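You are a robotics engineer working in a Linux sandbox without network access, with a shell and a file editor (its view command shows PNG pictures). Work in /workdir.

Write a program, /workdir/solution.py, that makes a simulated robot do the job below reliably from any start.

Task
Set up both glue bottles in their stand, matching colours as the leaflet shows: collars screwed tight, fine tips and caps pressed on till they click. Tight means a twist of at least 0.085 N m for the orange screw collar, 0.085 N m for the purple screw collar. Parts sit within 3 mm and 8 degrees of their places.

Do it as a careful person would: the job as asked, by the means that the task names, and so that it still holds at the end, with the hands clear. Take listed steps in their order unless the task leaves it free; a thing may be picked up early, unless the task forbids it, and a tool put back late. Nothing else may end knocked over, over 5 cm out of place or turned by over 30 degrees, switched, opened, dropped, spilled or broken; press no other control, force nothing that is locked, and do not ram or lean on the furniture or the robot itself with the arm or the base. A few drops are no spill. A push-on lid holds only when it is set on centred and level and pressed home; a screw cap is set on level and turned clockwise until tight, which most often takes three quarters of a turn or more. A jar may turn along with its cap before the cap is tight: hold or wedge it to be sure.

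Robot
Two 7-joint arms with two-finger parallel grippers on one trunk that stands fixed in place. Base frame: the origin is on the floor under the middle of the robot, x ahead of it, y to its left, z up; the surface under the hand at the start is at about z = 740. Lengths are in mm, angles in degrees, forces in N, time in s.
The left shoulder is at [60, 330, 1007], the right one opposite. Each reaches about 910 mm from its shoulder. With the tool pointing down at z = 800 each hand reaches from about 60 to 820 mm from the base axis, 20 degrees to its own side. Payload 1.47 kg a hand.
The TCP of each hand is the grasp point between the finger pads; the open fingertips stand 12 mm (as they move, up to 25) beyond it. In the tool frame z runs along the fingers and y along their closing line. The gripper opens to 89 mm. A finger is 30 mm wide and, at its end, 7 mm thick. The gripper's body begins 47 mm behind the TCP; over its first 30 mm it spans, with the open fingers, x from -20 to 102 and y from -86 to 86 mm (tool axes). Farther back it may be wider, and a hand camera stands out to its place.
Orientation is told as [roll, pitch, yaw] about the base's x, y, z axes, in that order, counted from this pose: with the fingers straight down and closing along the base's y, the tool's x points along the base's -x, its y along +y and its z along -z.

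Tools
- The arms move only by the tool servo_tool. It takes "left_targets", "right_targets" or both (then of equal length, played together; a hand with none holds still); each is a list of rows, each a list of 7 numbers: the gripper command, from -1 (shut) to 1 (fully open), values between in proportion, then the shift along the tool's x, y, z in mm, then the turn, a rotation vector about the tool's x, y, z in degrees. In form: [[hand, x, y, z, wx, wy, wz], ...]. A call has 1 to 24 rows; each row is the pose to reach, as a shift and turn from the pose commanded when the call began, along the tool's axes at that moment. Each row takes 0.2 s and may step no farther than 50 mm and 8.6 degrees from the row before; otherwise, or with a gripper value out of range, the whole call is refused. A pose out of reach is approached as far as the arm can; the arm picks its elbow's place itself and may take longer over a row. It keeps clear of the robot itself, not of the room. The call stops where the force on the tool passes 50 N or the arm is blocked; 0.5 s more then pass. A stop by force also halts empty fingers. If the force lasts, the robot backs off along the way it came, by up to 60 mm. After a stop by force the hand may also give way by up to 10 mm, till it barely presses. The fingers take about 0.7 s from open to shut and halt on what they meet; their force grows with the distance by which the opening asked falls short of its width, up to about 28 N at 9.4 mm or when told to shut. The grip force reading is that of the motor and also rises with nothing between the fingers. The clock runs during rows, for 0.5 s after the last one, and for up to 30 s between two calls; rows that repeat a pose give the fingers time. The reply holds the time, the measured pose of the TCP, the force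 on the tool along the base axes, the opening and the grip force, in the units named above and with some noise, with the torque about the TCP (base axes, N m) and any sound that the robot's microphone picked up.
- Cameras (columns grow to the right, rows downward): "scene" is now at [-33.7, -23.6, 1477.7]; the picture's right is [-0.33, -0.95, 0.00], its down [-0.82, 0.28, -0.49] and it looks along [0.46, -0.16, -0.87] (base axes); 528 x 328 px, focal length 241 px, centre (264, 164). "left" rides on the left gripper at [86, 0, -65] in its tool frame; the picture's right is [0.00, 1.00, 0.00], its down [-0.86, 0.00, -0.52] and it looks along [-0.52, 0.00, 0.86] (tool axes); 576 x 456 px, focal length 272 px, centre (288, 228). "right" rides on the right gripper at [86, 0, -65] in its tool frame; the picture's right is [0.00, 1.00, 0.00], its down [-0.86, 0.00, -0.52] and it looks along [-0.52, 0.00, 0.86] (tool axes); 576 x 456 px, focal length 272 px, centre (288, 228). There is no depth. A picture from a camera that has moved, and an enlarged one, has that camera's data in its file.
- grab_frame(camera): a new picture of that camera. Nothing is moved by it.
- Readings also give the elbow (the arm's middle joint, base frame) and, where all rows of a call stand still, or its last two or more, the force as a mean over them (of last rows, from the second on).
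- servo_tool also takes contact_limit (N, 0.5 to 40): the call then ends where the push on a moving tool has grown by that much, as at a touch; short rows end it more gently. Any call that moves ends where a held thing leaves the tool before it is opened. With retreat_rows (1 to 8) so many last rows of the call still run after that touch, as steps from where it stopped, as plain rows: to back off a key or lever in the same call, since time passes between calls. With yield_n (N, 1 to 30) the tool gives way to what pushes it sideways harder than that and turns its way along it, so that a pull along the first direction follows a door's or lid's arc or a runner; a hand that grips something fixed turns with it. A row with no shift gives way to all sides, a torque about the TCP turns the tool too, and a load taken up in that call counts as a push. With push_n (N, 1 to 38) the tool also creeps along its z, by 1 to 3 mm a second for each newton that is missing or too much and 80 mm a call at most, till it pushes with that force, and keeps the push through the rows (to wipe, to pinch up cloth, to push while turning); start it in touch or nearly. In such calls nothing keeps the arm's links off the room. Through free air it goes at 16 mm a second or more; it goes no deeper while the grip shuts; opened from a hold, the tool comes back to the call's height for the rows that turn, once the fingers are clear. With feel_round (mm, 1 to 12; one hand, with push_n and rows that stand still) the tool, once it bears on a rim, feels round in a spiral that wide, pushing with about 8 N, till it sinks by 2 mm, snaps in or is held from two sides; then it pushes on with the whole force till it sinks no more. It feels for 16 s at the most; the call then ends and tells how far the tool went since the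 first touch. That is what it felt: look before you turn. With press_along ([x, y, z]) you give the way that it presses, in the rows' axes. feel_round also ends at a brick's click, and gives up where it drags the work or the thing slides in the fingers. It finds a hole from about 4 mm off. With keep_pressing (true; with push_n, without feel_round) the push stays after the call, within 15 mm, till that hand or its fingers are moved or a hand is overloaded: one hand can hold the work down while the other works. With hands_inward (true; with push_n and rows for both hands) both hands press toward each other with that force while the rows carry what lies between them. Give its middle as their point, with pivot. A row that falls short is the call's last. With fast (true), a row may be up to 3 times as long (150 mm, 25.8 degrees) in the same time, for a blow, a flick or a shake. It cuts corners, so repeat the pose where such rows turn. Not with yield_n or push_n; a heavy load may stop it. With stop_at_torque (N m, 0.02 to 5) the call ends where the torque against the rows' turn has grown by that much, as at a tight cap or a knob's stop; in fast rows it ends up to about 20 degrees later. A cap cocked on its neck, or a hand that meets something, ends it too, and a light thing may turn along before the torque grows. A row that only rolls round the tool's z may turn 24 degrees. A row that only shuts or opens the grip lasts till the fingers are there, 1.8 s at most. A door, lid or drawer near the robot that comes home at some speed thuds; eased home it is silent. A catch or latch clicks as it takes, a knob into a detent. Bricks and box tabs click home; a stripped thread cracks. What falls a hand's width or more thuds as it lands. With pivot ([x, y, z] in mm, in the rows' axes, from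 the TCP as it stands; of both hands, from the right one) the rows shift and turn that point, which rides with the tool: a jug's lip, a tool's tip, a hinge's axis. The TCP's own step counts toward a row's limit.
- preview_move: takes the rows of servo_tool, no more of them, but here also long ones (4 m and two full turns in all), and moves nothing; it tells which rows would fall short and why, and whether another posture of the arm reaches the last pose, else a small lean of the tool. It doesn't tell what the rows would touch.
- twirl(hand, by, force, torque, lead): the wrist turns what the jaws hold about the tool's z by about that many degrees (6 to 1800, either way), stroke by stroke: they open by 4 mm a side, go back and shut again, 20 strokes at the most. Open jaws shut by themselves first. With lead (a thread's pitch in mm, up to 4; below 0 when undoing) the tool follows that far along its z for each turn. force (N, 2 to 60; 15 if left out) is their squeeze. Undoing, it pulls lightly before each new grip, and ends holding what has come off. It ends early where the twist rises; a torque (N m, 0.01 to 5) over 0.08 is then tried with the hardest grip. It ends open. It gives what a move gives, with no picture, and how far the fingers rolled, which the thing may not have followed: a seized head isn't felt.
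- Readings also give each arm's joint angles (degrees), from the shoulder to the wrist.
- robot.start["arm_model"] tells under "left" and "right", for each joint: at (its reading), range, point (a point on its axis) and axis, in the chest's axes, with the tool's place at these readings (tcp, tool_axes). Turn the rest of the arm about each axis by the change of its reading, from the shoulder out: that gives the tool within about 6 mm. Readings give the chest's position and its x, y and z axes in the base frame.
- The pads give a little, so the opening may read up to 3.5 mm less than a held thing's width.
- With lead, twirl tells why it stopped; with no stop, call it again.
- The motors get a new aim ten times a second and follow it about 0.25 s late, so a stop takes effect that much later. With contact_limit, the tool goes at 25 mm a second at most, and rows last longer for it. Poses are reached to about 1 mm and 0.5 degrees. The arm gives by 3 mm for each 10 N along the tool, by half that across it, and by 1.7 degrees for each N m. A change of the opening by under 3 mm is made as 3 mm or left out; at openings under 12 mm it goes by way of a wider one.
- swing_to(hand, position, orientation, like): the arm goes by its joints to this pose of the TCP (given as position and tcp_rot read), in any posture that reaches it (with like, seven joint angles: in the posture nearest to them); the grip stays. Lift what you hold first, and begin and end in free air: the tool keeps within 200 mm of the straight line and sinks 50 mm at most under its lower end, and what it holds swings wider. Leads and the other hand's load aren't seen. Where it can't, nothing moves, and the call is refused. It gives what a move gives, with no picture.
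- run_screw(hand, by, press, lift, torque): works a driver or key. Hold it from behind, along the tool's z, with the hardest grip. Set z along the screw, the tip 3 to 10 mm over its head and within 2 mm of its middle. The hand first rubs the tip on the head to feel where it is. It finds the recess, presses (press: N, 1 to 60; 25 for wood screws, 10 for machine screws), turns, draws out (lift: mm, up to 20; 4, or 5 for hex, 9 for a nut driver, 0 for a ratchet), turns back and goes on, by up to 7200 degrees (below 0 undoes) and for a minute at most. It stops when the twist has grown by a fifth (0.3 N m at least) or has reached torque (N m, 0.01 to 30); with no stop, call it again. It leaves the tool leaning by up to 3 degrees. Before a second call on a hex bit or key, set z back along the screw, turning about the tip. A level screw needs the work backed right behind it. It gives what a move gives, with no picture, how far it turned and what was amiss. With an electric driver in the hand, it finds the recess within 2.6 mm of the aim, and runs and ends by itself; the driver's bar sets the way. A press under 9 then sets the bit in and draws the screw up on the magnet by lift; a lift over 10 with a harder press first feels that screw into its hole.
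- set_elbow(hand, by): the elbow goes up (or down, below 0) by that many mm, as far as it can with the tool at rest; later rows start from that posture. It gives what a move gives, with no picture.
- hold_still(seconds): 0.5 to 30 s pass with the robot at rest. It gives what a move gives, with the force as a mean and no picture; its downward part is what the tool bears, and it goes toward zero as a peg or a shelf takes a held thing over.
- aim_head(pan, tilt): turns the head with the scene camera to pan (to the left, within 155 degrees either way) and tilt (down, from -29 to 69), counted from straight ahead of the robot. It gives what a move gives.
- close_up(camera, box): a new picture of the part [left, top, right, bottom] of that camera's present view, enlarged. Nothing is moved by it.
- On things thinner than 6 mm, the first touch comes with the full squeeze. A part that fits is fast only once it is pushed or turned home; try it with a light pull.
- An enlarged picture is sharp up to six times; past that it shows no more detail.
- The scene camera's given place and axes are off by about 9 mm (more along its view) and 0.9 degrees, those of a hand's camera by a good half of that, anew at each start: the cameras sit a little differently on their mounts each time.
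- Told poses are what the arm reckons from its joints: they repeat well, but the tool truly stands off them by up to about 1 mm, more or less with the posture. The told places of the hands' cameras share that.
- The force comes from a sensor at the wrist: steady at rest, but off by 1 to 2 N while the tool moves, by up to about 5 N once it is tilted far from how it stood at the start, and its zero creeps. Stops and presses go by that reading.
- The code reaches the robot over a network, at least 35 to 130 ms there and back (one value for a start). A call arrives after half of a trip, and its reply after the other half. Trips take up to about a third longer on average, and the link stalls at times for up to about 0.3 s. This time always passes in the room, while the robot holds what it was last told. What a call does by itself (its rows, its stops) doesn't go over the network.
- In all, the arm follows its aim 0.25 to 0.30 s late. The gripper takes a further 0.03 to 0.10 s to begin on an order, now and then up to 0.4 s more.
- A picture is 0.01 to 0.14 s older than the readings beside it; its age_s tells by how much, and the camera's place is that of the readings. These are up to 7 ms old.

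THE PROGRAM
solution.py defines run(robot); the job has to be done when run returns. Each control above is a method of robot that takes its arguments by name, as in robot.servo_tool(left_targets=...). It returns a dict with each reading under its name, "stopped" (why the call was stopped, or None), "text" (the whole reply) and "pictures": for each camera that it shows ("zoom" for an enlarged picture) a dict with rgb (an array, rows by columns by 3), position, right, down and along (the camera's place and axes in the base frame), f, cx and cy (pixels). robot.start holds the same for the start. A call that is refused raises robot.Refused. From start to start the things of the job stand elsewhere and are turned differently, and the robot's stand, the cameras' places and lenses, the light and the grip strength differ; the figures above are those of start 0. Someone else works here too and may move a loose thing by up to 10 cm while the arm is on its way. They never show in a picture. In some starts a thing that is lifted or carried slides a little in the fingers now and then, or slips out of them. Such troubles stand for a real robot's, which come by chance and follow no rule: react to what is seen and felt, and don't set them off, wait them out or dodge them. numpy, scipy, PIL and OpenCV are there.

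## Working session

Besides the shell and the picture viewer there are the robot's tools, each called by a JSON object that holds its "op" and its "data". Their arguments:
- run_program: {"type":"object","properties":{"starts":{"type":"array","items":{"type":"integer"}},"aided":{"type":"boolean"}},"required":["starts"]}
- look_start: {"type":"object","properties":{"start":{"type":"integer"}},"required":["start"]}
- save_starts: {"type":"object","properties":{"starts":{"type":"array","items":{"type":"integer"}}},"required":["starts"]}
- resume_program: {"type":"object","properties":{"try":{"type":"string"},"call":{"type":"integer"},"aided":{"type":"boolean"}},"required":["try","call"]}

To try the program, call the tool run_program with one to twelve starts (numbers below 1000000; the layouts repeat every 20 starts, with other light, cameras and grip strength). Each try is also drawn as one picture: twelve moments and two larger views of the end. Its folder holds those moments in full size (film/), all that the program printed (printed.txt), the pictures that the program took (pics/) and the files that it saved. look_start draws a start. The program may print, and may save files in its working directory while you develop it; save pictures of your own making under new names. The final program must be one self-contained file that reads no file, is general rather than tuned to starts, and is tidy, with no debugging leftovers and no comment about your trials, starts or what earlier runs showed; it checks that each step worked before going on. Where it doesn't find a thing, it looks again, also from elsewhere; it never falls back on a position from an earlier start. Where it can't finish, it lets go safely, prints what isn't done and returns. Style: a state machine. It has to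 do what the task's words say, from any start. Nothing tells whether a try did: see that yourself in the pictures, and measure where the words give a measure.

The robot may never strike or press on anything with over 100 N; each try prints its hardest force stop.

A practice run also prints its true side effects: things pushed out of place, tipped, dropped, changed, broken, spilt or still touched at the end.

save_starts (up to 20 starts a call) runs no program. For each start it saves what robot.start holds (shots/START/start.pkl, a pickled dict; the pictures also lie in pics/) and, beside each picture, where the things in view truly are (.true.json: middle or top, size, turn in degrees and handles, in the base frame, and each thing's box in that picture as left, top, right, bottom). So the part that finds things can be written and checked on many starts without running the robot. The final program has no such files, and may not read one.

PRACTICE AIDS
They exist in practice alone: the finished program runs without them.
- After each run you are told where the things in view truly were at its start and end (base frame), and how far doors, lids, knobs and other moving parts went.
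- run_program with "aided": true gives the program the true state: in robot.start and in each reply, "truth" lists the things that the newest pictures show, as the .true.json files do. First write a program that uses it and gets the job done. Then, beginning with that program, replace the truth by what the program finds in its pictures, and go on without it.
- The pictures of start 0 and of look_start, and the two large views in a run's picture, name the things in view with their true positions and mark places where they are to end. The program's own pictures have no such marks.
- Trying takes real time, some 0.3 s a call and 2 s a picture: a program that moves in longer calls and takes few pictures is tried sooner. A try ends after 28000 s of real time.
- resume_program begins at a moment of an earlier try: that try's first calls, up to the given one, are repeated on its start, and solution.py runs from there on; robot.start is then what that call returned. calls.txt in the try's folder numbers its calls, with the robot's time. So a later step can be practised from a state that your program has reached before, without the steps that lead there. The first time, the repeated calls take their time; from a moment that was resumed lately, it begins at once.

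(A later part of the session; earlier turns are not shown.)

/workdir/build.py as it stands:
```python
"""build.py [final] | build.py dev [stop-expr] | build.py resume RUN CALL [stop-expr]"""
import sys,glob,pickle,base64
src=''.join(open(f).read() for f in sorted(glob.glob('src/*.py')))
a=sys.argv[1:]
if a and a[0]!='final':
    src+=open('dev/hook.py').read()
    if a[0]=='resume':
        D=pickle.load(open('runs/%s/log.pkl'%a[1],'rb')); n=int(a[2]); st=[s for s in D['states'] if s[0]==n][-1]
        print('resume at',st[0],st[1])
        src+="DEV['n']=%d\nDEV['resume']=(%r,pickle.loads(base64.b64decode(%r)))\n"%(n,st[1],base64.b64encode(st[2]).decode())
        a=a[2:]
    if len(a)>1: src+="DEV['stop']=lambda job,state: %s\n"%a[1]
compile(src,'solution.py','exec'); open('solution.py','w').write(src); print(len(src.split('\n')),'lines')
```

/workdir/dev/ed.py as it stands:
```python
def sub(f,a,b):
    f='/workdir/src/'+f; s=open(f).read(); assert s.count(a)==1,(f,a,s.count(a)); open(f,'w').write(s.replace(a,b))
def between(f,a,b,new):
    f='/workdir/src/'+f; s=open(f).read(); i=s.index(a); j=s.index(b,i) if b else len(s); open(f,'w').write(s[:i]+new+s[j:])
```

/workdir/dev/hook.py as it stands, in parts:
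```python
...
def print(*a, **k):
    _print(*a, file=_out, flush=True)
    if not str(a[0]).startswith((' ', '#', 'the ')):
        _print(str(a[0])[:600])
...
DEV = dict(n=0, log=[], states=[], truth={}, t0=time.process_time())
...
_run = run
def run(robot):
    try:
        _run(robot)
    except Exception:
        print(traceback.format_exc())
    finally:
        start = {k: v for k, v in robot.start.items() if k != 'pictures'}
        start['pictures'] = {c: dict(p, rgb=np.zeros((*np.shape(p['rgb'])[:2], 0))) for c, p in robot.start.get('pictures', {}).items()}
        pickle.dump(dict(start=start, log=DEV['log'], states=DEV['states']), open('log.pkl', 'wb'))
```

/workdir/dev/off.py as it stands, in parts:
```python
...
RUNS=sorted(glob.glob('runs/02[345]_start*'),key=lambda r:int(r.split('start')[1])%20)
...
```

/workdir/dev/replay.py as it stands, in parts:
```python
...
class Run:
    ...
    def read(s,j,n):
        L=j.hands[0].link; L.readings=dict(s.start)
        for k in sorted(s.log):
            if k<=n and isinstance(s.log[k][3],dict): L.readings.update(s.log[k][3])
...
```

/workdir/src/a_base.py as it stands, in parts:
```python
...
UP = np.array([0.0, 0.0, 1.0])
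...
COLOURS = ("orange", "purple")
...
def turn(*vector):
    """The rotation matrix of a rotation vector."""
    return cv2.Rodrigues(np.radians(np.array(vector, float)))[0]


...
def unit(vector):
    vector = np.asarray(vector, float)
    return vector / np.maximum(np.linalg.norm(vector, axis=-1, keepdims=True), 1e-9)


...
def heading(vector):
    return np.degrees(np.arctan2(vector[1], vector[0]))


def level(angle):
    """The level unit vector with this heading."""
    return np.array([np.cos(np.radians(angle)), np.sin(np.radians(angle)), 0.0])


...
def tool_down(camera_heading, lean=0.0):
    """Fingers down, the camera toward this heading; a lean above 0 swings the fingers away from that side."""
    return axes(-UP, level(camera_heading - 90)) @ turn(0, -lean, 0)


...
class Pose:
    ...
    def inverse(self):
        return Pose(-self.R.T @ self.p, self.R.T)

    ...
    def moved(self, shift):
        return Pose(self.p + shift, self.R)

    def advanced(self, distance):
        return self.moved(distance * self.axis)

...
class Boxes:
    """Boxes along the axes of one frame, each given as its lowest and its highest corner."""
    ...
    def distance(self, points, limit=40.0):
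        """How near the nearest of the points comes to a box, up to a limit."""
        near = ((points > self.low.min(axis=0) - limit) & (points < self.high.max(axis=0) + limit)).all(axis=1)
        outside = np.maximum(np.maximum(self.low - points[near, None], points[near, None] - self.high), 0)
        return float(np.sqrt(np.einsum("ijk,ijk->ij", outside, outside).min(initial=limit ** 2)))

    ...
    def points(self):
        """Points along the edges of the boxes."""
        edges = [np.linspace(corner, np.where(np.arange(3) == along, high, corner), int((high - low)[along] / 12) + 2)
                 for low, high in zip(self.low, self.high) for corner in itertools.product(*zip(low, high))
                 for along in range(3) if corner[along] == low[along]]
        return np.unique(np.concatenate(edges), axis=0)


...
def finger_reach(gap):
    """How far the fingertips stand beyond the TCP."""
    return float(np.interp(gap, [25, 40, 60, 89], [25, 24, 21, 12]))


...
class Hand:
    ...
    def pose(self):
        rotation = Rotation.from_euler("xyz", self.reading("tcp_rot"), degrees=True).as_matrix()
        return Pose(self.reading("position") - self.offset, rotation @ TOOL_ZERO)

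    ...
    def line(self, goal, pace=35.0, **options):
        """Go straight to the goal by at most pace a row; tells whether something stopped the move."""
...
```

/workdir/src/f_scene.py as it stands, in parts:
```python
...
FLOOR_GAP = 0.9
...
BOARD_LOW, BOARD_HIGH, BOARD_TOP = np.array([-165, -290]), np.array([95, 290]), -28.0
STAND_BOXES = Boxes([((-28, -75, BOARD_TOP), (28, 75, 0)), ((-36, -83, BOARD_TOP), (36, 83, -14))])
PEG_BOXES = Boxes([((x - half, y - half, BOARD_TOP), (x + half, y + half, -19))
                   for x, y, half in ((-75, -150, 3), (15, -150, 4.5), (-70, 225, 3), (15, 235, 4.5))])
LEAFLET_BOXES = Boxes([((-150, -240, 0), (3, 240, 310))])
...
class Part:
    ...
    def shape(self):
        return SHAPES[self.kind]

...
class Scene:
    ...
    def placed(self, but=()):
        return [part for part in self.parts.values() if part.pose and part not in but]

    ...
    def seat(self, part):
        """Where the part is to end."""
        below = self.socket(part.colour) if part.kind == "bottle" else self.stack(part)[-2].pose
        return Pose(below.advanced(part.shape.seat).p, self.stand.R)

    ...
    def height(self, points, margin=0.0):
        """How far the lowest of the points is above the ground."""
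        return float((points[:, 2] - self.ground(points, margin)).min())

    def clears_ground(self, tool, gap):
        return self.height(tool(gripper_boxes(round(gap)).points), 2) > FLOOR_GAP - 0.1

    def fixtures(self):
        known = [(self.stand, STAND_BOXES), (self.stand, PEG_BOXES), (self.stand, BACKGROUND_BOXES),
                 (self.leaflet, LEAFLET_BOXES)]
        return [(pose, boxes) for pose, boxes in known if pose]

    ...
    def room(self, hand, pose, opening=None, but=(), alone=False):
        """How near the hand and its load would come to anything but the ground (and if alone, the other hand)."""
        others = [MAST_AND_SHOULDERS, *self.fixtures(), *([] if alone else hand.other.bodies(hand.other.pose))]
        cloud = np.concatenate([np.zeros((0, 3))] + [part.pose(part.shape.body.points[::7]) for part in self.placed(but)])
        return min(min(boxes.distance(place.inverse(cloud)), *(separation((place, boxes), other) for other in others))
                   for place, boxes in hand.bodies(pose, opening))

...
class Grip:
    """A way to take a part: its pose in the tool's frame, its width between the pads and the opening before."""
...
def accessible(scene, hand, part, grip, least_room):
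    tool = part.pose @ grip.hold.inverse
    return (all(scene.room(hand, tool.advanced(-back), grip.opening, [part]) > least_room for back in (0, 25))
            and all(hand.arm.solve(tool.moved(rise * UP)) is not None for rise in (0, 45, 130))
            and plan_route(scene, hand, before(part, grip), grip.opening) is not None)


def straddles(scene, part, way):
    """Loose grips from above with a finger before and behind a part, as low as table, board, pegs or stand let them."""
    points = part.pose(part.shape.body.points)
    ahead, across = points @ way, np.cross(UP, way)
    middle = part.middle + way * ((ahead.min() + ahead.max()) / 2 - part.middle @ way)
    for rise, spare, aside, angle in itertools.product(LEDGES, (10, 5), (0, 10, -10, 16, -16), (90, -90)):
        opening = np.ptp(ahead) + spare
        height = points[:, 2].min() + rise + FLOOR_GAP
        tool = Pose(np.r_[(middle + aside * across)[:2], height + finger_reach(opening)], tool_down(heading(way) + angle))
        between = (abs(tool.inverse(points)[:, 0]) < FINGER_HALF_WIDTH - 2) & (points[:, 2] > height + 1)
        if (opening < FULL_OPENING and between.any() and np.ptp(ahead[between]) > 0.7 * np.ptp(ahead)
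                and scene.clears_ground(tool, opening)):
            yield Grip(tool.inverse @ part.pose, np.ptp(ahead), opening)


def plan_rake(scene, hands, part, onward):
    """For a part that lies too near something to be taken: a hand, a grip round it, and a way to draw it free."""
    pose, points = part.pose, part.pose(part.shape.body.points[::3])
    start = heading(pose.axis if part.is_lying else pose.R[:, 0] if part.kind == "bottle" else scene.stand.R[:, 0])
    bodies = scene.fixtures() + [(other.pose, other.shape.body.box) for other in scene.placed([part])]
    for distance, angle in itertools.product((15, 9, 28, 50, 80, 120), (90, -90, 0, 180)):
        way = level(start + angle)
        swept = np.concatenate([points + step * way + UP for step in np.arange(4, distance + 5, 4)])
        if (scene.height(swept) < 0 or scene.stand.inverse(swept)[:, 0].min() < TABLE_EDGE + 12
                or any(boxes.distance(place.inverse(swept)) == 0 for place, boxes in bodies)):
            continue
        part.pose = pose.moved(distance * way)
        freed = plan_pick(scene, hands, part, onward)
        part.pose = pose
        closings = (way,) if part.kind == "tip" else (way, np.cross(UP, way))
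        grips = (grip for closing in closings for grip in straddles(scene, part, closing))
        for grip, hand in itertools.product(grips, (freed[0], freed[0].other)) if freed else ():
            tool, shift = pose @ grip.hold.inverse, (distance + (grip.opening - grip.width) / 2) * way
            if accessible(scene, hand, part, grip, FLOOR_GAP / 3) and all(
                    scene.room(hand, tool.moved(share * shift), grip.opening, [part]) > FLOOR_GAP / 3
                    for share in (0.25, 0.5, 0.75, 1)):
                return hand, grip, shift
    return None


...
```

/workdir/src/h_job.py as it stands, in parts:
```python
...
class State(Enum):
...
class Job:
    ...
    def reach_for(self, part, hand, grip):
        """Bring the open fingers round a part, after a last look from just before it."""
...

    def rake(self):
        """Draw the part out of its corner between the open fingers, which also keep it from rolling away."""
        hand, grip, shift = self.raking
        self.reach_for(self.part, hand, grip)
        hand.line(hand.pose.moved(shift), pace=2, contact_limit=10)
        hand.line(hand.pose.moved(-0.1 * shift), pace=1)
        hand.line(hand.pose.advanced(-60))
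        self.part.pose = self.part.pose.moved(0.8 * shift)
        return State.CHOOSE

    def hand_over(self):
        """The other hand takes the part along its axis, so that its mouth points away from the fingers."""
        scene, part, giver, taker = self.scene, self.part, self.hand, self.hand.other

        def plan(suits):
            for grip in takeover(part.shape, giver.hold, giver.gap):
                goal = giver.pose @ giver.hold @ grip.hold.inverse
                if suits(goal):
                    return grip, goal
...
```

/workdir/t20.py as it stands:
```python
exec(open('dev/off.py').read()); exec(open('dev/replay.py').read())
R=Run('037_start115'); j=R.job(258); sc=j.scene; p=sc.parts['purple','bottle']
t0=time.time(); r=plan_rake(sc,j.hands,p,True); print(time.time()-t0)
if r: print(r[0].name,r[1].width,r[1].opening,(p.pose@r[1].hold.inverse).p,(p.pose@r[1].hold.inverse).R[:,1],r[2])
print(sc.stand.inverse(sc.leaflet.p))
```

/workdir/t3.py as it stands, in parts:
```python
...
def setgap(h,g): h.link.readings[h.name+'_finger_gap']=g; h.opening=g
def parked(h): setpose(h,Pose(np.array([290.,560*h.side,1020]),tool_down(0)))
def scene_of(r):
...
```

```bash
cd /workdir && cat >> t20.py <<'E'
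for q in sc.parts.values(): print(q, q.pose and sc.stand.inverse(q.middle), q.fitted)
pts=p.pose(p.shape.body.points[::3]); print(sc.stand.inverse(pts).min(0),sc.stand.inverse(pts).max(0),sc.stand.p)
bodies = sc.fixtures() + [(other.pose, other.shape.body.box) for other in sc.placed([p])]
for d in (9,15,28):
  for a in (0,180,90,-90):
    way=level(a); swept = np.concatenate([pts + step * way + UP for step in np.arange(4, d + 5, 4)])
    print(d,a,sc.height(swept),[round(boxes.distance(place.inverse(swept)),1) for place, boxes in bodies])
E
python t20.py; cat src/g_find.py
```

```text
0.032624006271362305
[138.72  77.14 -37.12]
orange bottle [-1.05 39.42  8.12] True
purple bottle [ 49.01  14.33 -14.96] False
orange collar [-42.51 214.78 -15.57] False
purple collar [-132.72 -152.38  -15.53] False
orange tip [-148.15  255.79  -21.3 ] False
purple tip [ -70.58 -253.04  -21.27] False
orange cap [-228.54   22.56  -29.15] False
purple cap [-109.53  209.84  -20.39] False
[ 27.66 -32.41 -28.  ] [70.35 44.73 -1.95] [479.97 129.95 777.12]
9 0 1.0005223281150393 [0.0, 40.0, 40.0, 40.0, 19.9, 40.0, 40.0, 40.0, 40.0, 40.0, 40.0]
9 180 -25.74202134261975 [0.0, 40.0, 40.0, 40.0, 3.9, 40.0, 40.0, 40.0, 40.0, 40.0, 40.0]
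9 90 -15.308236005414642 [0.0, 40.0, 40.0, 40.0, 15.6, 40.0, 40.0, 40.0, 40.0, 40.0, 40.0]
9 -90 -15.308236005414642 [0.0, 40.0, 40.0, 40.0, 16.0, 40.0, 40.0, 40.0, 40.0, 40.0, 40.0]
15 0 1.0005223281150393 [0.0, 40.0, 40.0, 40.0, 19.9, 40.0, 40.0, 40.0, 40.0, 40.0, 40.0]
15 180 -26.02843709547028 [0.0, 40.0, 40.0, 40.0, 0.0, 40.0, 40.0, 40.0, 40.0, 40.0, 40.0]
15 90 -15.308236005414642 [0.0, 40.0, 40.0, 40.0, 15.5, 40.0, 40.0, 40.0, 40.0, 40.0, 40.0]
15 -90 -15.308236005414642 [0.0, 40.0, 40.0, 40.0, 16.0, 40.0, 40.0, 40.0, 40.0, 40.0, 40.0]
28 0 1.0005223281150393 [0.0, 40.0, 40.0, 36.9, 19.9, 40.0, 40.0, 40.0, 40.0, 40.0, 40.0]
28 180 -26.99947767188496 [0.0, 40.0, 40.0, 40.0, 0.0, 40.0, 40.0, 40.0, 40.0, 40.0, 40.0]
28 90 -15.308236005414642 [0.0, 40.0, 40.0, 40.0, 15.5, 40.0, 40.0, 40.0, 40.0, 40.0, 40.0]
28 -90 -15.308236005414642 [0.0, 40.0, 40.0, 40.0, 16.0, 40.0, 40.0, 40.0, 40.0, 40.0, 40.0]


# ------------------------------------------------------------------------------------------ finding things

SURVEY_PLACES = ([(440, 200, 1050)], [(330, 120, 980), (520, 330, 1000)], [(270, 330, 1030), (560, 60, 1060)])
STAND_PLACES = ((0, 65, 230), (90, 35, 260), (90, 85, 230), (-90, 55, 200), (-170, 50, 230))


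def nearer(hands, point):
    return max(hands, key=lambda hand: hand.side * point[1])


def views_from(scene, hand, poses, *zoom):
    park(scene, hand.other)
    if hand.opening < FULL_OPENING:
        hand.grip(FULL_OPENING)
    return [look(hand, *zoom) for pose in poses if travel_to_any(scene, hand, [pose])]


def survey(scene, hands, places):
    """Views all round from above, each hand on its own side."""
    return [view for hand in hands for view in views_from(
        scene, hand, [Pose(np.multiply(place, (1.0, hand.side, 1)), tool_down(angle * hand.side))
                      for place in places for angle in (0, -90, 90, 180)])]


def locate_fixtures(scene, hands, wide, farther):
    """Find the stand in wide views, calibrate the cameras on it, and find the leaflet behind it."""
    guess = find_stand(wide, TABLE)
    if guess is None:
        raise Trouble("the stand is not in view")
    scene.stand, close, pairs = guess, [], []
    for hand in hands:
        close += views_from(scene, hand, [aim(guess.p, angle * hand.side, elevation, distance + farther)
                                          for angle, elevation, distance in STAND_PLACES], guess.p, 75)
        pairs.append(views_from(scene, hand, [Pose(guess.p + (-40 - farther, aside * hand.side, 225), tool_down(0, -65))
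                                              for aside in (0, 120)]))
    rings = guess(list(SOCKETS.values()))
    others = [view for view in sum(pairs, wide) if view.shows(rings).all()]
    scene.stand, miss = Calibration(hands, close + others, guess).run()
    if not miss < 0.6:
        raise Trouble("the views of the stand do not agree")
    points = np.concatenate([np.zeros((0, 3))] + [stereo_points(*pair) for pair in pairs if len(pair) == 2])
    scene.leaflet = find_leaflet(points, scene.stand, TABLE)
    if scene.leaflet is None:
        raise Trouble("the leaflet is not in view")


def take_stock(scene, views, point, radius):
    """Recognise the loose parts round a point, and note where they lie."""
    for part in scene.placed():
        if not part.fitted and np.linalg.norm((part.middle - point)[:2]) < 0.6 * radius:
            part.pose = None
    for colour, pair in itertools.product(COLOURS, (views, views[::-1])):
        view = pair[0]
        for blob in blobs(unexplained(view, colour, scene.alike(colour)), 40 * view.scale(point) ** 2)[:4]:
            if np.linalg.norm(view.at_height(centroid(blob), point[2]) - point) > radius:
                continue
            for sighting in recognise(colour, blob, pair, scene.ground, scene.blinds(), scene.alike(colour)):
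                part, points = scene.parts[colour, sighting.kind], sighting.pose(SHAPES[sighting.kind].body.points)
                afloat = np.clip(0, scene.height(points, 2), scene.height(points, -2))
                framed = all(each.frames(points).mean() > 0.75 for each in views)
                if framed and abs(afloat) < 4 and not part.fitted:
                    part.pose = sighting.pose.moved(-afloat * UP)
                    break


def study(scene, hands, point, radius):
    hand = nearer(hands, point)
    around = np.array([point + 18 * level(angle) for angle in range(0, 360, 45)])
    places = [(angle * hand.side, elevation, distance) for elevation, distance in ((CAMERA_DIP, 250), (72, 290))
              for angle in (-90, 0, -150, 90, -45, 45, -120, 180, 135)]
    near = [part for part in scene.placed() if not part.fitted and np.linalg.norm(part.middle - point) < 0.6 * radius]
    take_stock(scene, look_twice(scene, hand, around, radius, places, near), point, radius)


def search(scene, hands, wide):
    """Study the coloured spots of wide views till no part is missing."""
    low, high = scene.stand.p + (-300, -460, -34), scene.stand.p + (260, 460, 35)
    for colour in COLOURS:
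        own = [part for part in scene.parts.values() if part.colour == colour and not part.fitted]
        for spot in coloured_spots(colour, wide, low, high, scene.blinds(), scene.alike(colour))[:12]:
            printed = LEAFLET_BOXES.distance(scene.leaflet.inverse(spot[None])) < 12
            known = any(part.pose and np.linalg.norm(part.middle - spot) < 0.7 * part.shape.body.top for part in own)
            if not printed and not known and not all(part.pose for part in own):
                with suppress(Trouble):
                    study(scene, hands, spot, 85)


def best_fit(scene, part, views, guesses, **options):
    """The best fit of a part from several guesses; the first one that is beyond doubt ends the search."""
    stack, best = [each for each in scene.parts.values() if each.colour == part.colour and each.fitted], None
    blinds, beside = scene.blinds([part, *stack]), scene.alike(part.colour, [part]) + options.pop("beside", [])
    for guess in guesses:
        sighting = fit(part.kind, part.colour, views, guess, blinds, beside, **options)
        if best is None or sighting.merit > best.merit + 0.06:
            best = sighting
        if best.support > 0.8:
            break
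    return best


def measure_hold(scene, hand, views):
    """See how the hand's load sits between its pads, where it may have slid or turned."""
    tool = hand.pose
    pads = tool.advanced(finger_reach(hand.gap) - 6).p
    guesses = [(tool @ hand.hold).turned(lean * tool.R[:, 1], pads).moved(tool.R @ (across, 0, along))
               for lean in (0, 14, -14, 30, -30) for across in (0, 6, -6) for along in (0, 6)]
    sighting = best_fit(scene, hand.load, views, guesses, shift=5, tilt=(0.5, 10, 0.5), frame=tool.R)
    if sighting.support < 0.45:
        raise Trouble(f"the {hand.load} is not to be seen in the fingers")
    hand.hold = tool.inverse @ sighting.pose


def measure_fitted(scene, part, views, beside):
    """See where exactly a part stands that has been fitted; tells whether it is there."""
    upright = Pose(part.pose.p, axes(UP, part.pose.R[:, 1]))
    sighting = best_fit(scene, part, views, [upright], beside=beside, reach=3, shift=(3, 3, 0.2), tilt=(0.3, 0.3, 10))
    if sighting.support > 0.35:
        part.pose = sighting.pose
    return sighting.support > 0.35
```

```bash
cd /workdir && cat t12.py; python t12.py 037_start115 252 256 ; ls runs/037_start115/pics | head -40 | tr '\n' ' '; grep -n "close_up" runs/037_start115/calls.txt | head -14 | cut -c1-120
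```

```text
exec(open('dev/off.py').read()); exec(open('dev/replay.py').read())
R=Run(sys.argv[1]); ims=[]
for n in map(int,sys.argv[2:]):
    n=min(R.files,key=lambda k:abs(k-n)); ims.append(label(R.picture(n,''),str(n)))
show(ims,3,1700)
000_left.json 000_left.png 000_right.json 000_right.png 000_scene.json 000_scene.png 011_left.json 011_left.png 014_left.json 014_left.png 019_left.json 019_left.png 026_left.json 026_left.png 033_right.json 033_right.png 037_right.json 037_right.png 042_right.json 042_right.png 048_right.json 048_right.png 055_zoom.json 055_zoom.png 057_zoom.json 057_zoom.png 061_zoom.json 061_zoom.png 066_zoom.json 066_zoom.png 068_zoom.json 068_zoom.png 074_left.json 074_left.png 082_zoom.json 082_zoom.png 084_zoom.json 084_zoom.png 088_zoom.json 088_zoom.png 44:44 72.6 s close_up
46:46 75.1 s close_up
49:49 78.1 s close_up
53:53 84.4 s close_up
55:55 86.8 s close_up
66:66 105.8 s close_up
68:68 108.5 s close_up
71:71 113.1 s close_up
73:73 115.4 s close_up
85:85 133.9 s close_up
88:88 137.3 s close_up
90:90 140.1 s close_up
92:92 142.5 s close_up
95:95 146.9 s close_up
```

```bash
cd /workdir && python t12.py 037_start115 46 51 57 68 253 256
```

```text
(no output)
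```

View /workdir/v/a.png

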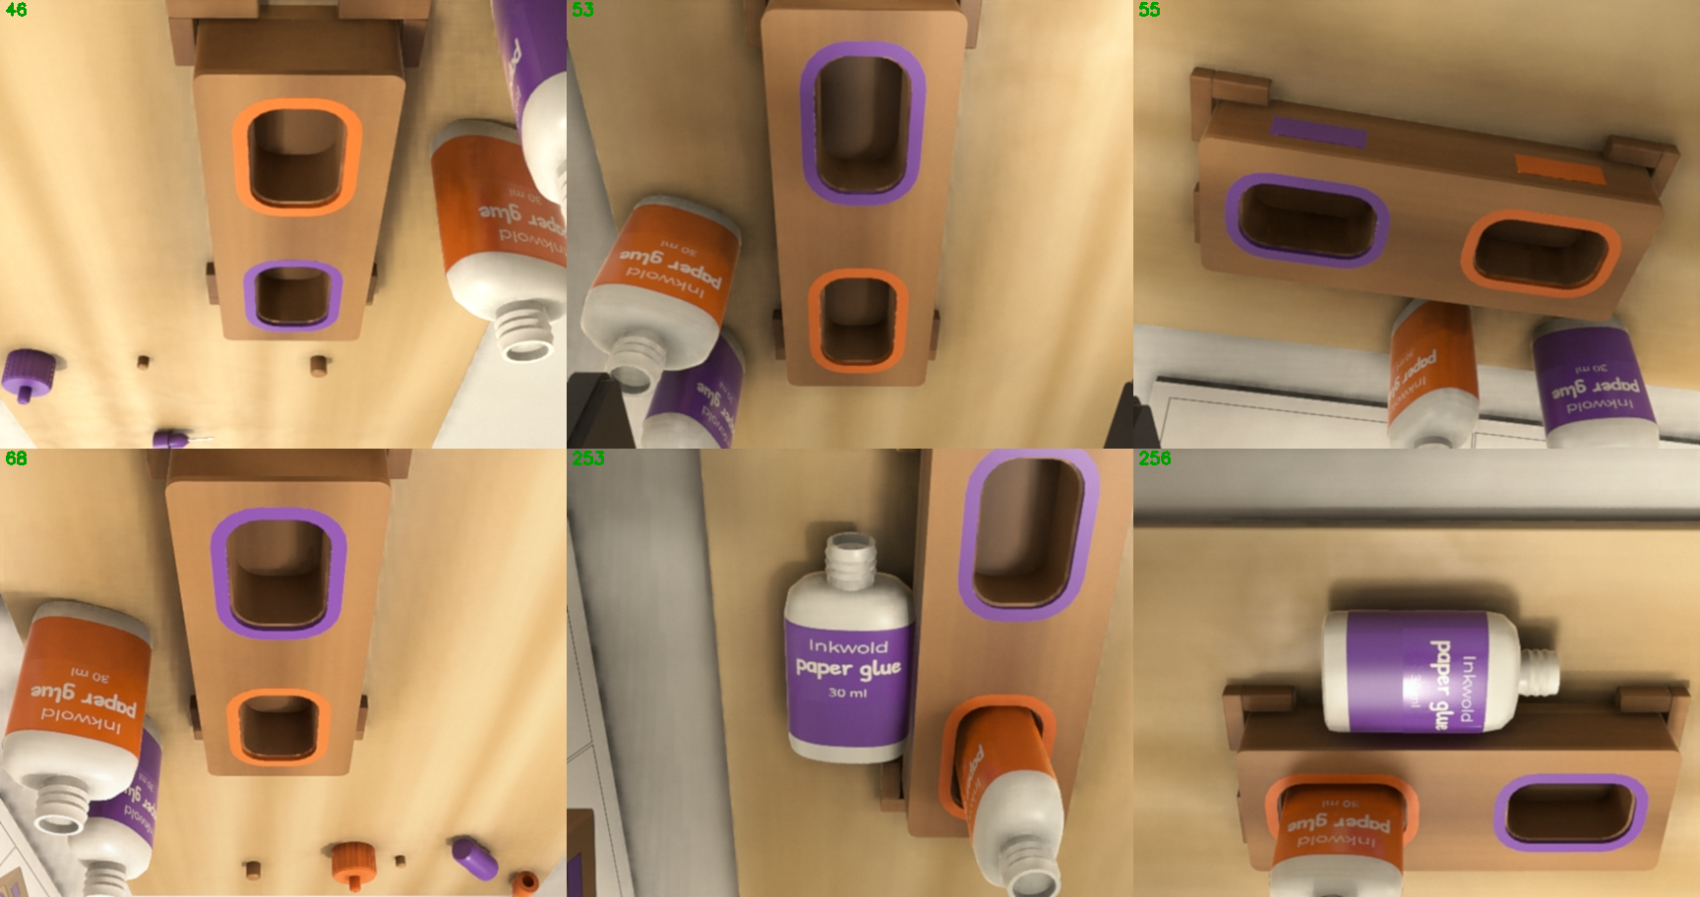

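```bash
cd /workdir && grep -n "STAND_BOXES" src/*.py | cut -c1-170; python - <<'E'
import sys; sys.path.insert(0,'dev')
from ed import *
sub('f_scene.py','''STAND_BOXES = Boxes([((-28, -75, BOARD_TOP), (28, 75, 0)), ((-36, -83, BOARD_TOP), (36, 83, -14))])
''','''STAND_BOXES = Boxes([((-28, -75, BOARD_TOP), (28, 75, 0)),
                     *(((-36, 57 * end, BOARD_TOP), (36, 83 * end, -14)) for end in (1, -1))])
''')
sub('f_scene.py','''        closings = (way,) if part.kind == "tip" else (way, np.cross(UP, way))
        grips = (grip for closing in closings for grip in straddles(scene, part, closing))
''','''        grips = (grip for closing in (way, np.cross(UP, way)) for grip in straddles(scene, part, closing))
''')
E
python t20.py | head -3; grep -c REFUSED runs/037_start115/dev.txt; sed -n 250,258p runs/037_start115/calls.txt | cut -c1-100
```

```text
src/f_scene.py:8:STAND_BOXES = Boxes([((-28, -75, BOARD_TOP), (28, 75, 0)), ((-36, -83, BOARD_TOP), (36, 83, -14))])
src/f_scene.py:70:        on_stand = (abs(place) < STAND_BOXES.high[0, :2] + margin).all(axis=-1)
src/f_scene.py:81:        known = [(self.stand, STAND_BOXES), (self.stand, PEG_BOXES), (self.stand, BACKGROUND_BOXES),
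2.047217607498169
left 77.11423880863325 87.11423880863325 [529.02 135.97 771.61] [-0.  1. -0.] [33.    0.02  0.  ]
[138.72  77.14 -37.12]
0
250 370.1 s close_up
251 373.1 s swing_to
252 374.8 s swing_to
253 374.9 s close_up
254 376.6 s swing_to
255 378.2 s swing_to
256 378.3 s close_up
257 381.5 s swing_to
258 383.7 s swing_to
```

```bash
cd /workdir && python - <<'E'
import sys; sys.path.insert(0,'dev')
from ed import *
sub('f_scene.py','''        tool = Pose(np.r_[(middle + aside * across)[:2], height + finger_reach(opening)], tool_down(heading(way) + angle))
''','''        tool = Pose(np.r_[(middle + aside * across)[:2], height + finger_reach(width)], tool_down(heading(way) + angle))
''')
sub('f_scene.py','''        opening = np.ptp(ahead) + spare
        height = points[:, 2].min() + rise + FLOOR_GAP
''','''        opening, height = width + spare, points[:, 2].min() + rise + FLOOR_GAP
''')
sub('f_scene.py','''    ahead, across = points @ way, np.cross(UP, way)
''','''    ahead, across = points @ way, np.cross(UP, way)
    width = np.ptp(ahead)
''')
sub('f_scene.py','''np.ptp(ahead[between]) > 0.7 * np.ptp(ahead)
                and scene.clears_ground(tool, opening)):
            yield Grip(tool.inverse @ part.pose, np.ptp(ahead), opening)''','''np.ptp(ahead[between]) > 0.7 * width
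                and scene.clears_ground(tool, opening)):
            yield Grip(tool.inverse @ part.pose, width, opening)''')
between('h_job.py','''    def rake(self):''','''    def hand_over(self):''','''    def rake(self):
        """Draw the part out of its corner: between the open fingers, or shut on it where it has to go sideways."""
        hand, grip, shift = self.raking
        self.reach_for(self.part, hand, grip)
        sideways = abs(unit(shift) @ hand.pose.R[:, 0]) > 0.7
        if sideways:
            hand.grip(0)
        hand.line(hand.pose.moved(shift), pace=2, contact_limit=10)
        if sideways:
            hand.grip(grip.opening)
        else:
            hand.line(hand.pose.moved(-unit(shift) * (grip.opening - grip.width) / 4), pace=1)
        hand.line(hand.pose.advanced(-60))
        self.part.pose = self.part.pose.moved(0.9 * shift)
        return State.CHOOSE

''')
E
grep -n "^#2[45][0-9] " runs/037_start115/dev.txt; python build.py resume 037_start115 256 "state is State.CHOOSE and job.scene.parts['purple','bottle'].fitted"
```

```text
58:#256 t378 cpu20 PICK purple bottle left
60:#258 t384 cpu21 RECOVER purple bottle left
61:#258 t384 cpu21 FIND purple bottle left
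resume at 256 PICK
1986 lines
```

{"op": "resume_program", "data": {"try": "037_start115", "call": 256, "aided": true}}

```text
start 115: the program ran to its end; ended at 392 s after 6 calls; force stops 0; side effects: none; picture: runs/038_start115/film.png
truly, at the start (base frame, mm): orange label glue bottle middle [546.0, 145.0, 787.0], turned -23.0 degrees; purple label glue bottle middle [545.0, 211.0, 787.0], turned 108.0 degrees; orange screw collar middle [438.0, 345.0, 761.0], turned -14.0 degrees; orange fine tip middle [333.0, 394.0, 756.0], turned 15.0 degrees; orange tall cap middle [251.0, 153.0, 747.0], turned 152.0 degrees; purple screw collar middle [347.0, -22.0, 761.0], turned -161.0 degrees; purple fine tip middle [417.0, -121.0, 756.0], turned -16.0 degrees; purple tall cap middle [371.0, 340.0, 756.0], turned 28.0 degrees; glue bottle stand middle [480.0, 130.0, 763.0], turned -90.0 degrees; glue parts board middle [445.0, 130.0, 749.0], turned -90.0 degrees; glue bottle leaflet middle [718.0, 233.0, 873.0], turned -91.0 degrees; foam sticker f middle [590.0, -373.0, 754.0], turned -90.0 degrees
truly, at the end (base frame, mm): orange label glue bottle middle [479.0, 170.0, 793.0], turned 89.0 degrees; purple label glue bottle middle [529.0, 136.0, 761.0], turned -180.0 degrees; orange screw collar middle [438.0, 345.0, 761.0], turned -14.0 degrees; orange fine tip middle [335.0, 394.0, 756.0], turned -5.0 degrees; orange tall cap middle [251.0, 153.0, 747.0], turned 152.0 degrees; purple screw collar middle [347.0, -22.0, 761.0], turned -161.0 degrees; purple fine tip middle [417.0, -123.0, 756.0], turned -77.0 degrees; purple tall cap middle [373.0, 341.0, 756.0], turned 35.0 degrees; glue bottle stand middle [480.0, 130.0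, 763.0], turned -90.0 degrees; glue parts board middle [445.0, 130.0, 749.0], turned -90.0 degrees; glue bottle leaflet middle [718.0, 233.0, 873.0], turned -91.0 degrees; foam sticker o middle [590.0, -505.0, 754.0], turned -90.0 degrees; red foam heart middle [587.0, -439.0, 754.0], turned -90.0 degrees; foam sticker f middle [590.0, -373.0, 754.0], turned -90.0 degrees
Traceback (most recent call last):
  File "solution.py", line 1976, in run
    _run(robot)
    ~~~~^^^^^^^
  File "solution.py", line 1867, in run
    Job(robot).run()
    ~~~~~~~~~~~~~~^^
  File "solution.py", line 1514, in run
    state = getattr(self, state.name.lower())()
  File "solution.py", line 1969, in method
    return inner(self)
  File "solution.py", line 1620, in rake
    self.reach_for(self.part, hand, grip)
    ~~~~~~~~~~~~~~^^^^^^^^^^^^^^^^^^^^^^^
  File "solution.py", line 1538, in reach_for
    view = look(hand, part.middle, 0.6 * part.shape.body.top + 12)
  File "solution.py
```

```bash
cd /workdir && tail -22 runs/038_start115/dev.txt | cut -c1-200; cat src/b_view.py | sed -n 1,80p
```

```text
#258 t382 cpu3 RAKE purple bottle left
Traceback (most recent call last):
  File "solution.py", line 1976, in run
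    _run(robot)
    ~~~~^^^^^^^
  File "solution.py", line 1867, in run
    Job(robot).run()
    ~~~~~~~~~~~~~~^^
  File "solution.py", line 1514, in run
    state = getattr(self, state.name.lower())()
  File "solution.py", line 1969, in method
    return inner(self)
  File "solution.py", line 1620, in rake
    self.reach_for(self.part, hand, grip)
    ~~~~~~~~~~~~~~^^^^^^^^^^^^^^^^^^^^^^^
  File "solution.py", line 1538, in reach_for
    view = look(hand, part.middle, 0.6 * part.shape.body.top + 12)
  File "solution.py", line 1048, in look
    lens = hand.link.robot.start["pictures"][hand.name]
           ~~~~~~~~~~~~~~~~~~~~~~~~~~~~~~~~~^^^^^^^^^^^
KeyError: 'left'



# ------------------------------------------------------------------------------------------------ pictures

class View:
    """A picture from a hand's camera, with the places of both grippers at that moment."""

    def __init__(self, hand, picture):
        self.hand = hand
        self.rgb = cv2.GaussianBlur(np.asarray(picture["rgb"], np.float32), (0, 0), 0.8)
        self.size = np.array(self.rgb.shape[1::-1])
        self.f, self.centre = float(picture["f"]), np.array([picture["cx"], picture["cy"]], float) - 0.5
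        facing = np.array([picture["right"], picture["down"], picture["along"]], float).T
        self.tool = Pose(hand.reading("position"), Rotation.from_matrix(facing @ CAMERA.R.T).as_matrix())
        self.blinds = [(each.pose, gripper_boxes(round(each.gap), each is hand)) for each in (hand, hand.other)]

    @property
    def camera(self):
        return self.tool.moved(-self.hand.offset) @ self.hand.mount

    def project(self, points, camera=None):
        seen = (camera or self.camera).inverse(points)
        return self.f * seen[..., :2] / np.maximum(seen[..., 2:], 1) + self.centre

    def rays(self, pixels):
        slopes = (np.asarray(pixels, float) - self.centre) / self.f
        return unit(np.concatenate([slopes, np.ones_like(slopes[..., :1])], axis=-1) @ self.camera.R.T)

    def at_height(self, pixels, height):
        """Where the rays through these pixels meet a level plane."""
        eye, rays = self.camera.p, self.rays(pixels)
        return eye + rays * (height - eye[2]) / np.minimum(rays[..., 2:], -0.05)

    def scale(self, point):
        """Pixels to a mm at this point."""
        return self.f / max(self.camera.inverse(point)[2], 1)

    def frames(self, points, border=3):
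        pixels = self.project(points)
        return ((pixels > border) & (pixels < self.size - 1 - border)).all(axis=-1)

    def shows(self, points, blinds=()):
        """Which of the points lie in the picture and are hidden by no gripper and none of the blinds."""
        return self.frames(points) & in_sight(self.camera.p, points, [*self.blinds, *blinds])

    @cached_property
    def tints(self):
        """How orange and how purple each pixel is, whatever its brightness."""
        red, green, blue = cv2.split(np.log(self.rgb + 12))
        return {"orange": red - np.maximum(green, blue), "purple": np.minimum(blue - green, red - green + 0.25)}

    def coloured(self, colour):
        return self.tints[colour] > (self.hand.wood_tint + 0.08 if colour == "orange" else 0.2)


def sample(image, pixels, outside=None):
    """The image at a two-dimensional array of pixel places."""
    border = dict(borderMode=cv2.BORDER_REPLICATE) if outside is None else dict(borderValue=outside)
    return cv2.remap(image, np.asarray(pixels, np.float32), None, cv2.INTER_LINEAR, **border)


def find_edges(image, pixels, normals, reach):
    """How far out along each normal the image falls most steeply (a colour image: changes), and by how much."""
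    steps = np.arange(-np.ceil(reach) - 1, np.ceil(reach) + 2)
    lines = pixels[:, None] + steps[:, None] * normals[:, None]
    profile = sum(sample(image, lines + aside * (normals[:, None, ::-1] * [1, -1])) for aside in (-1.5, 0, 1.5)) / 3
    fall = profile[:, :-2] - profile[:, 2:]
    if fall.ndim == 3:
        fall = np.linalg.norm(fall, axis=2)
    rows, best = np.arange(len(fall)), np.clip(fall.argmax(axis=1), 1, fall.shape[1] - 2)
    before, peak, after = fall[rows, best - 1], fall[rows, best], fall[rows, best + 1]
    nudge = np.clip((before - after) / np.minimum(2 * (before - 2 * peak + after), -1e-9), -1, 1)
    return steps[best + 1] + nudge, peak


def grid(low, high, pitch):
    """The points of a level grid, as rows along x."""
    return np.stack(np.meshgrid(np.arange(low[0], high[0], pitch), np.arange(low[1], high[1], pitch), [0.0]),
                    axis=-1)[:, :, 0]
```

```bash
cd /workdir && python - <<'E'
s=open('build.py').read()
s=s.replace("""        a=a[2:]
""","""        src+="DEV['lenses']=pickle.loads(base64.b64decode(%r))\\n"%base64.b64encode(pickle.dumps(D['start']['pictures'])).decode()
        a=a[2:]
""")
open('build.py','w').write(s)
s=open('dev/hook.py').read()
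s=s.replace("""def run(robot):
    try:
""","""def run(robot):
    if 'lenses' in DEV:
        robot.start['pictures'] = DEV['lenses']
    try:
""")
open('dev/hook.py','w').write(s)
E
python build.py resume 037_start115 256 "state is State.CHOOSE and job.scene.parts['purple','bottle'].fitted"
```

```text
resume at 256 PICK
1989 lines
```

{"op": "resume_program", "data": {"try": "037_start115", "call": 256, "aided": true}}

```text
start 115: the program ran to its end; ended at 553 s after 127 calls; force stops 0; side effects: none; picture: runs/039_start115/film.png
truly, at the start (base frame, mm): orange label glue bottle middle [546.0, 145.0, 787.0], turned -23.0 degrees; purple label glue bottle middle [545.0, 211.0, 787.0], turned 108.0 degrees; orange screw collar middle [438.0, 345.0, 761.0], turned -14.0 degrees; orange fine tip middle [333.0, 394.0, 756.0], turned 15.0 degrees; orange tall cap middle [251.0, 153.0, 747.0], turned 152.0 degrees; purple screw collar middle [347.0, -22.0, 761.0], turned -161.0 degrees; purple fine tip middle [417.0, -121.0, 756.0], turned -16.0 degrees; purple tall cap middle [371.0, 340.0, 756.0], turned 28.0 degrees; glue bottle stand middle [480.0, 130.0, 763.0], turned -90.0 degrees; glue parts board middle [445.0, 130.0, 749.0], turned -90.0 degrees; glue bottle leaflet middle [718.0, 233.0, 873.0], turned -91.0 degrees; foam sticker f middle [590.0, -373.0, 754.0], turned -90.0 degrees
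truly, at the end (base frame, mm): orange label glue bottle middle [479.0, 170.0, 793.0], turned 89.0 degrees; purple label glue bottle middle [479.0, 90.0, 793.0], turned 90.0 degrees; orange screw collar middle [438.0, 345.0, 761.0], turned -14.0 degrees; orange fine tip middle [335.0, 394.0, 756.0], turned -5.0 degrees; orange tall cap middle [251.0, 153.0, 747.0], turned 152.0 degrees; purple screw collar middle [347.0, -22.0, 761.0], turned -161.0 degrees; purple fine tip middle [417.0, -123.0, 756.0], turned -77.0 degrees; purple tall cap middle [373.0, 341.0, 756.0], turned 35.0 degrees; foam sticker o middle [590.0, -505.0, 754.0], turned -90.0 degrees; red foam heart middle [587.0, -439.0, 754.0], turned -90.0 degrees; foam sticker f middle [590.0, -373.0, 754.0], turned -90.0 degrees
HAND_OVER: there is no room to hand the purple bottle over
not done: orange collar, purple collar, orange tip, purple tip, orange cap, purple cap
```

```bash
cd /workdir && grep -v "^      #.* [lr] p\[" runs/039_start115/dev.txt | cut -c1-190
```

```text
#256 t378 cpu0 PICK purple bottle left
#258 t381 cpu2 RAKE purple bottle left
    #263 reach_for purple bottle sup 1.00 miss 0.02 c[528.5 136.  762.2] tilt 89.7 hd -90 | err[-0.5  0.   1.2] tilt 90 yaw -180.0
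#271 t403 cpu2 FIND purple bottle left
    #279 recog purple bottle sup 0.94 miss 0.10 c[561.5 136.5 761.1] tilt 89.7 hd -90 | err[ 0.5 -0.5  0.1] tilt 90 yaw -180.0
#279 t412 cpu3 PICK purple bottle left
    #287 reach_for purple bottle sup 0.77 miss 0.19 c[561.6 136.5 761.9] tilt 90.3 hd -90 | err[ 0.6 -0.5  0.9] tilt 90 yaw -180.0
    #290 shut left gap 41.4 for 42.5
#291 t433 cpu4 HAND_OVER purple bottle left
HAND_OVER: there is no room to hand the purple bottle over
#291 t433 cpu4 RECOVER purple bottle left
#292 t434 cpu4 LAY_DOWN purple bottle left
      #296 stopped in row 10 (left hand): the force on the tool changed by as much as was asked; the commanded pose now lies on the row's line, as far along as t []
#298 t443 cpu5 FIND purple bottle left
    #306 recog purple bottle sup 0.96 miss 0.09 c[364.9  91.2 760.9] tilt 90.2 hd 180 | err[-0.1  0.2 -0.1] tilt 90 yaw 90.0
#306 t452 cpu5 PICK purple bottle left
    #313 reach_for purple bottle sup 0.96 miss 0.12 c[364.9  91.3 761.9] tilt 90.1 hd 180 | err[-0.1  0.3  0.9] tilt 90 yaw 90.0
    #317 shut right gap 41.4 for 42.5
#318 t470 cpu6 HAND_OVER purple bottle right
    #326 measure_hold purple bottle sup 0.71 miss 0.14 c[354.9  28.5 899.3] tilt 44.8 hd 90 | err[-0.1  0.5  0.3] tilt 45 yaw -2.0
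    #331 shut left gap 24.8 for 25.3
#333 t490 cpu6 ALIGN purple bottle left
    #345 measure_hold purple bottle sup 0.79 miss 0.19 c[479.4  90.3 832. ] tilt 0.1 hd 90 | err[0.4 0.3 1. ] tilt 0 yaw 90.0
    #348 measure_hold purple bottle sup 0.77 miss 0.18 c[480.   89.7 820.4] tilt 0.4 hd 90 | err[-0.  -0.3  0.4] tilt 0 yaw 90.0
#349 t511 cpu9 STAND_IN purple bottle left
    #365 press -> (False, np.float64(0.041931837140054995))
#367 t529 cpu9 CHECK purple bottle left
    #380 check purple bottle sup 0.81 miss 0.10 c[478.5  90.3 793.8] tilt 0.4 hd 90 | err[-0.5  0.3  0.8] tilt 0 yaw 90.0
the purple bottle is in its place
#380 t547 cpu9 FINISH purple bottle left
not done: orange collar, purple collar, orange tip, purple tip, orange cap, purple cap
```

```bash
cd /workdir && (timeout 1500 python t19.py 1 16 bottle90 collar0 collar90 collar139 > v/t19a.txt 2>&1 &) ; timeout 1500 python t19.py 2 16 tip0 tip90 cap0 cap90 cap180 > v/t19b.txt 2>&1; sleep 60; grep -hv slow v/t19a.txt v/t19b.txt
```

```text
Still running in the background as job /tmp/bash_jobs.1000/725fefcf5475 (pid 8637).
```

```bash
cd /workdir && cat v/t19a.txt v/t19b.txt | cut -c1-150
```

```text
bottle 90 0 {'rake handover': 12, 'handover': 4}
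bottle 90 90 {'handover': 9, 'rake handover': 7}
collar 0 0 {'direct': 13, 'rake direct': 3}
slow collar rake handover 25
slow collar rake handover 23
slow collar rake handover 17
slow collar rake handover 22
slow collar rake handover 19
collar 90 0 {'NONE': 1, 'rake handover': 13, 'handover': 2}
collar 139 0 {'rake handover': 12, 'handover': 4}
('collar', 90, 'NONE', np.int64(6), [41.0, 22.0, -16.0], 95)
tip 0 0 {'direct': 6, 'NONE': 2, 'rake direct': 8}
slow tip NONE 15
tip 90 0 {'NONE': 6, 'rake handover': 10}
slow cap NONE 21
slow cap NONE 22
slow cap relay handover 38
slow cap relay handover 32
cap 0 0 {'rake direct': 6, 'direct': 6, 'NONE': 2, 'relay handover': 2}
slow cap rake handover 22
slow cap rake handover 16
slow cap rake handover 16
slow cap rake handover 21
slow cap rake handover 19
slow cap rake handover 18
cap 90 0 {'handover': 6, 'rake handover': 10}
slow cap NONE 32
slow cap NONE 66
slow cap NONE 29
slow cap NONE 47
slow cap NONE 48
slow cap NONE 31
cap 180 0 {'handover': 10, 'NONE': 6}
('tip', 0, 'NONE', np.int64(8), [-35.0, -11.0, -10.0], 0)
('tip', 0, 'NONE', np.int64(7), [35.0, 31.0, -10.0], 0)
('tip', 90, 'NONE', np.int64(5), [13.0, 90.0, -21.0], -19)
('tip', 90, 'NONE', np.int64(9), [29.0, 101.0, -21.0], 41)
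('tip', 90, 'NONE', np.int64(9), [-39.0, -18.0, -21.0], 82)
('tip', 90, 'NONE', np.int64(9), [40.0, 54.0, -21.0], 88)
('tip', 90, 'NONE', np.int64(4), [-36.0, -22.0, -21.0], -93)
('tip', 90, 'NONE', np.int64(2), [48.0, -59.0, -21.0], 73)
('cap', 0, 'NONE', np.int64(7), [-36.0, -34.0, -12.0], 0)
('cap', 0, 'NONE', np.int64(3), [-38.0, -20.0, -12.0], 0)
('cap', 180, 'NONE', np.int64(7), [41.0, 52.0, -12.0], -17)
('cap', 180, 'NONE', np.int64(8), [45.0, 65.0, -12.0], 179)
('cap', 180, 'NONE', np.int64(10), [-36.0, 47.0, -12.0], 163)
('cap', 180, 'NONE', np.int64(2), [40.0, -50.0, -12.0], 87)
('cap', 180, 'NONE', np.int64(8), [41.0, 40.0, -12.0], -159)
('cap', 180, 'NONE', np.int64(10), [-36.0, 22.0, -12.0], -82)
```

```bash
cd /workdir && cat > t21.py <<'E'
exec(open('t3.py').read().split("if __name__")[0])
scenes={}
cases=[(5,[13,90],-19),(9,[29,101],41),(9,[-39,-18],82),(9,[40,54],88),(4,[-36,-22],-93),(2,[48,-59],73)]
for si,xy,hd in cases:
  for colour in COLOURS:
    sc,hands=scene_of(RUNS[::2][si]); p=sc.parts[colour,'tip']
    for q in sc.parts.values():
        if q is p: break
        q.pose=sc.seat(q); q.fitted=True
    for h in hands: parked(h); setgap(h,89); h.load=None
    R=turn(0,0,hd)@turn(0,90,0); p.pose=Pose(sc.stand([*xy,-21.2])-R@p.shape.body.middle,R)
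    out=[]
    for closing in (level(hd),level(hd+90)):
        g=list(straddles(sc,p,closing)); 
        rooms=[round(max(sc.room(h,p.pose@x.hold.inverse,x.opening,[p]) for h in hands),1) for x in g]
        out.append((len(g),max(rooms,default=None),sum(accessible(sc,h,p,x,.3) for x in g[:8] for h in hands)))
    print(xy,hd,colour,out,round(STAND_BOXES.distance(sc.stand.inverse(p.pose(p.shape.body.points))),1))
E
python t21.py
```

```text
[13, 90] -19 orange [(6, 0.0, 0), (0, None, 0)] 0.4
[13, 90] -19 purple [(6, 0.0, 0), (0, None, 0)] 0.4
[29, 101] 41 orange [(2, 0.0, 0), (8, 0.0, 0)] 0.8
[29, 101] 41 purple [(2, 0.0, 0), (8, 0.0, 0)] 0.8
[-39, -18] 82 orange [(0, None, 0), (0, None, 0)] 5.6
[-39, -18] 82 purple [(0, None, 0), (0, None, 0)] 5.6
[40, 54] 88 orange [(4, 0.0, 0), (0, None, 0)] 1.9
[40, 54] 88 purple [(4, 0.0, 0), (0, None, 0)] 1.9
[-36, -22] -93 orange [(0, None, 0), (0, None, 0)] 0.4
[-36, -22] -93 purple [(0, None, 0), (0, None, 0)] 0.4
[48, -59] 73 orange [(4, 0.0, 0), (0, None, 0)] 0.2
[48, -59] 73 purple [(4, 0.0, 0), (0, None, 0)] 0.2
```

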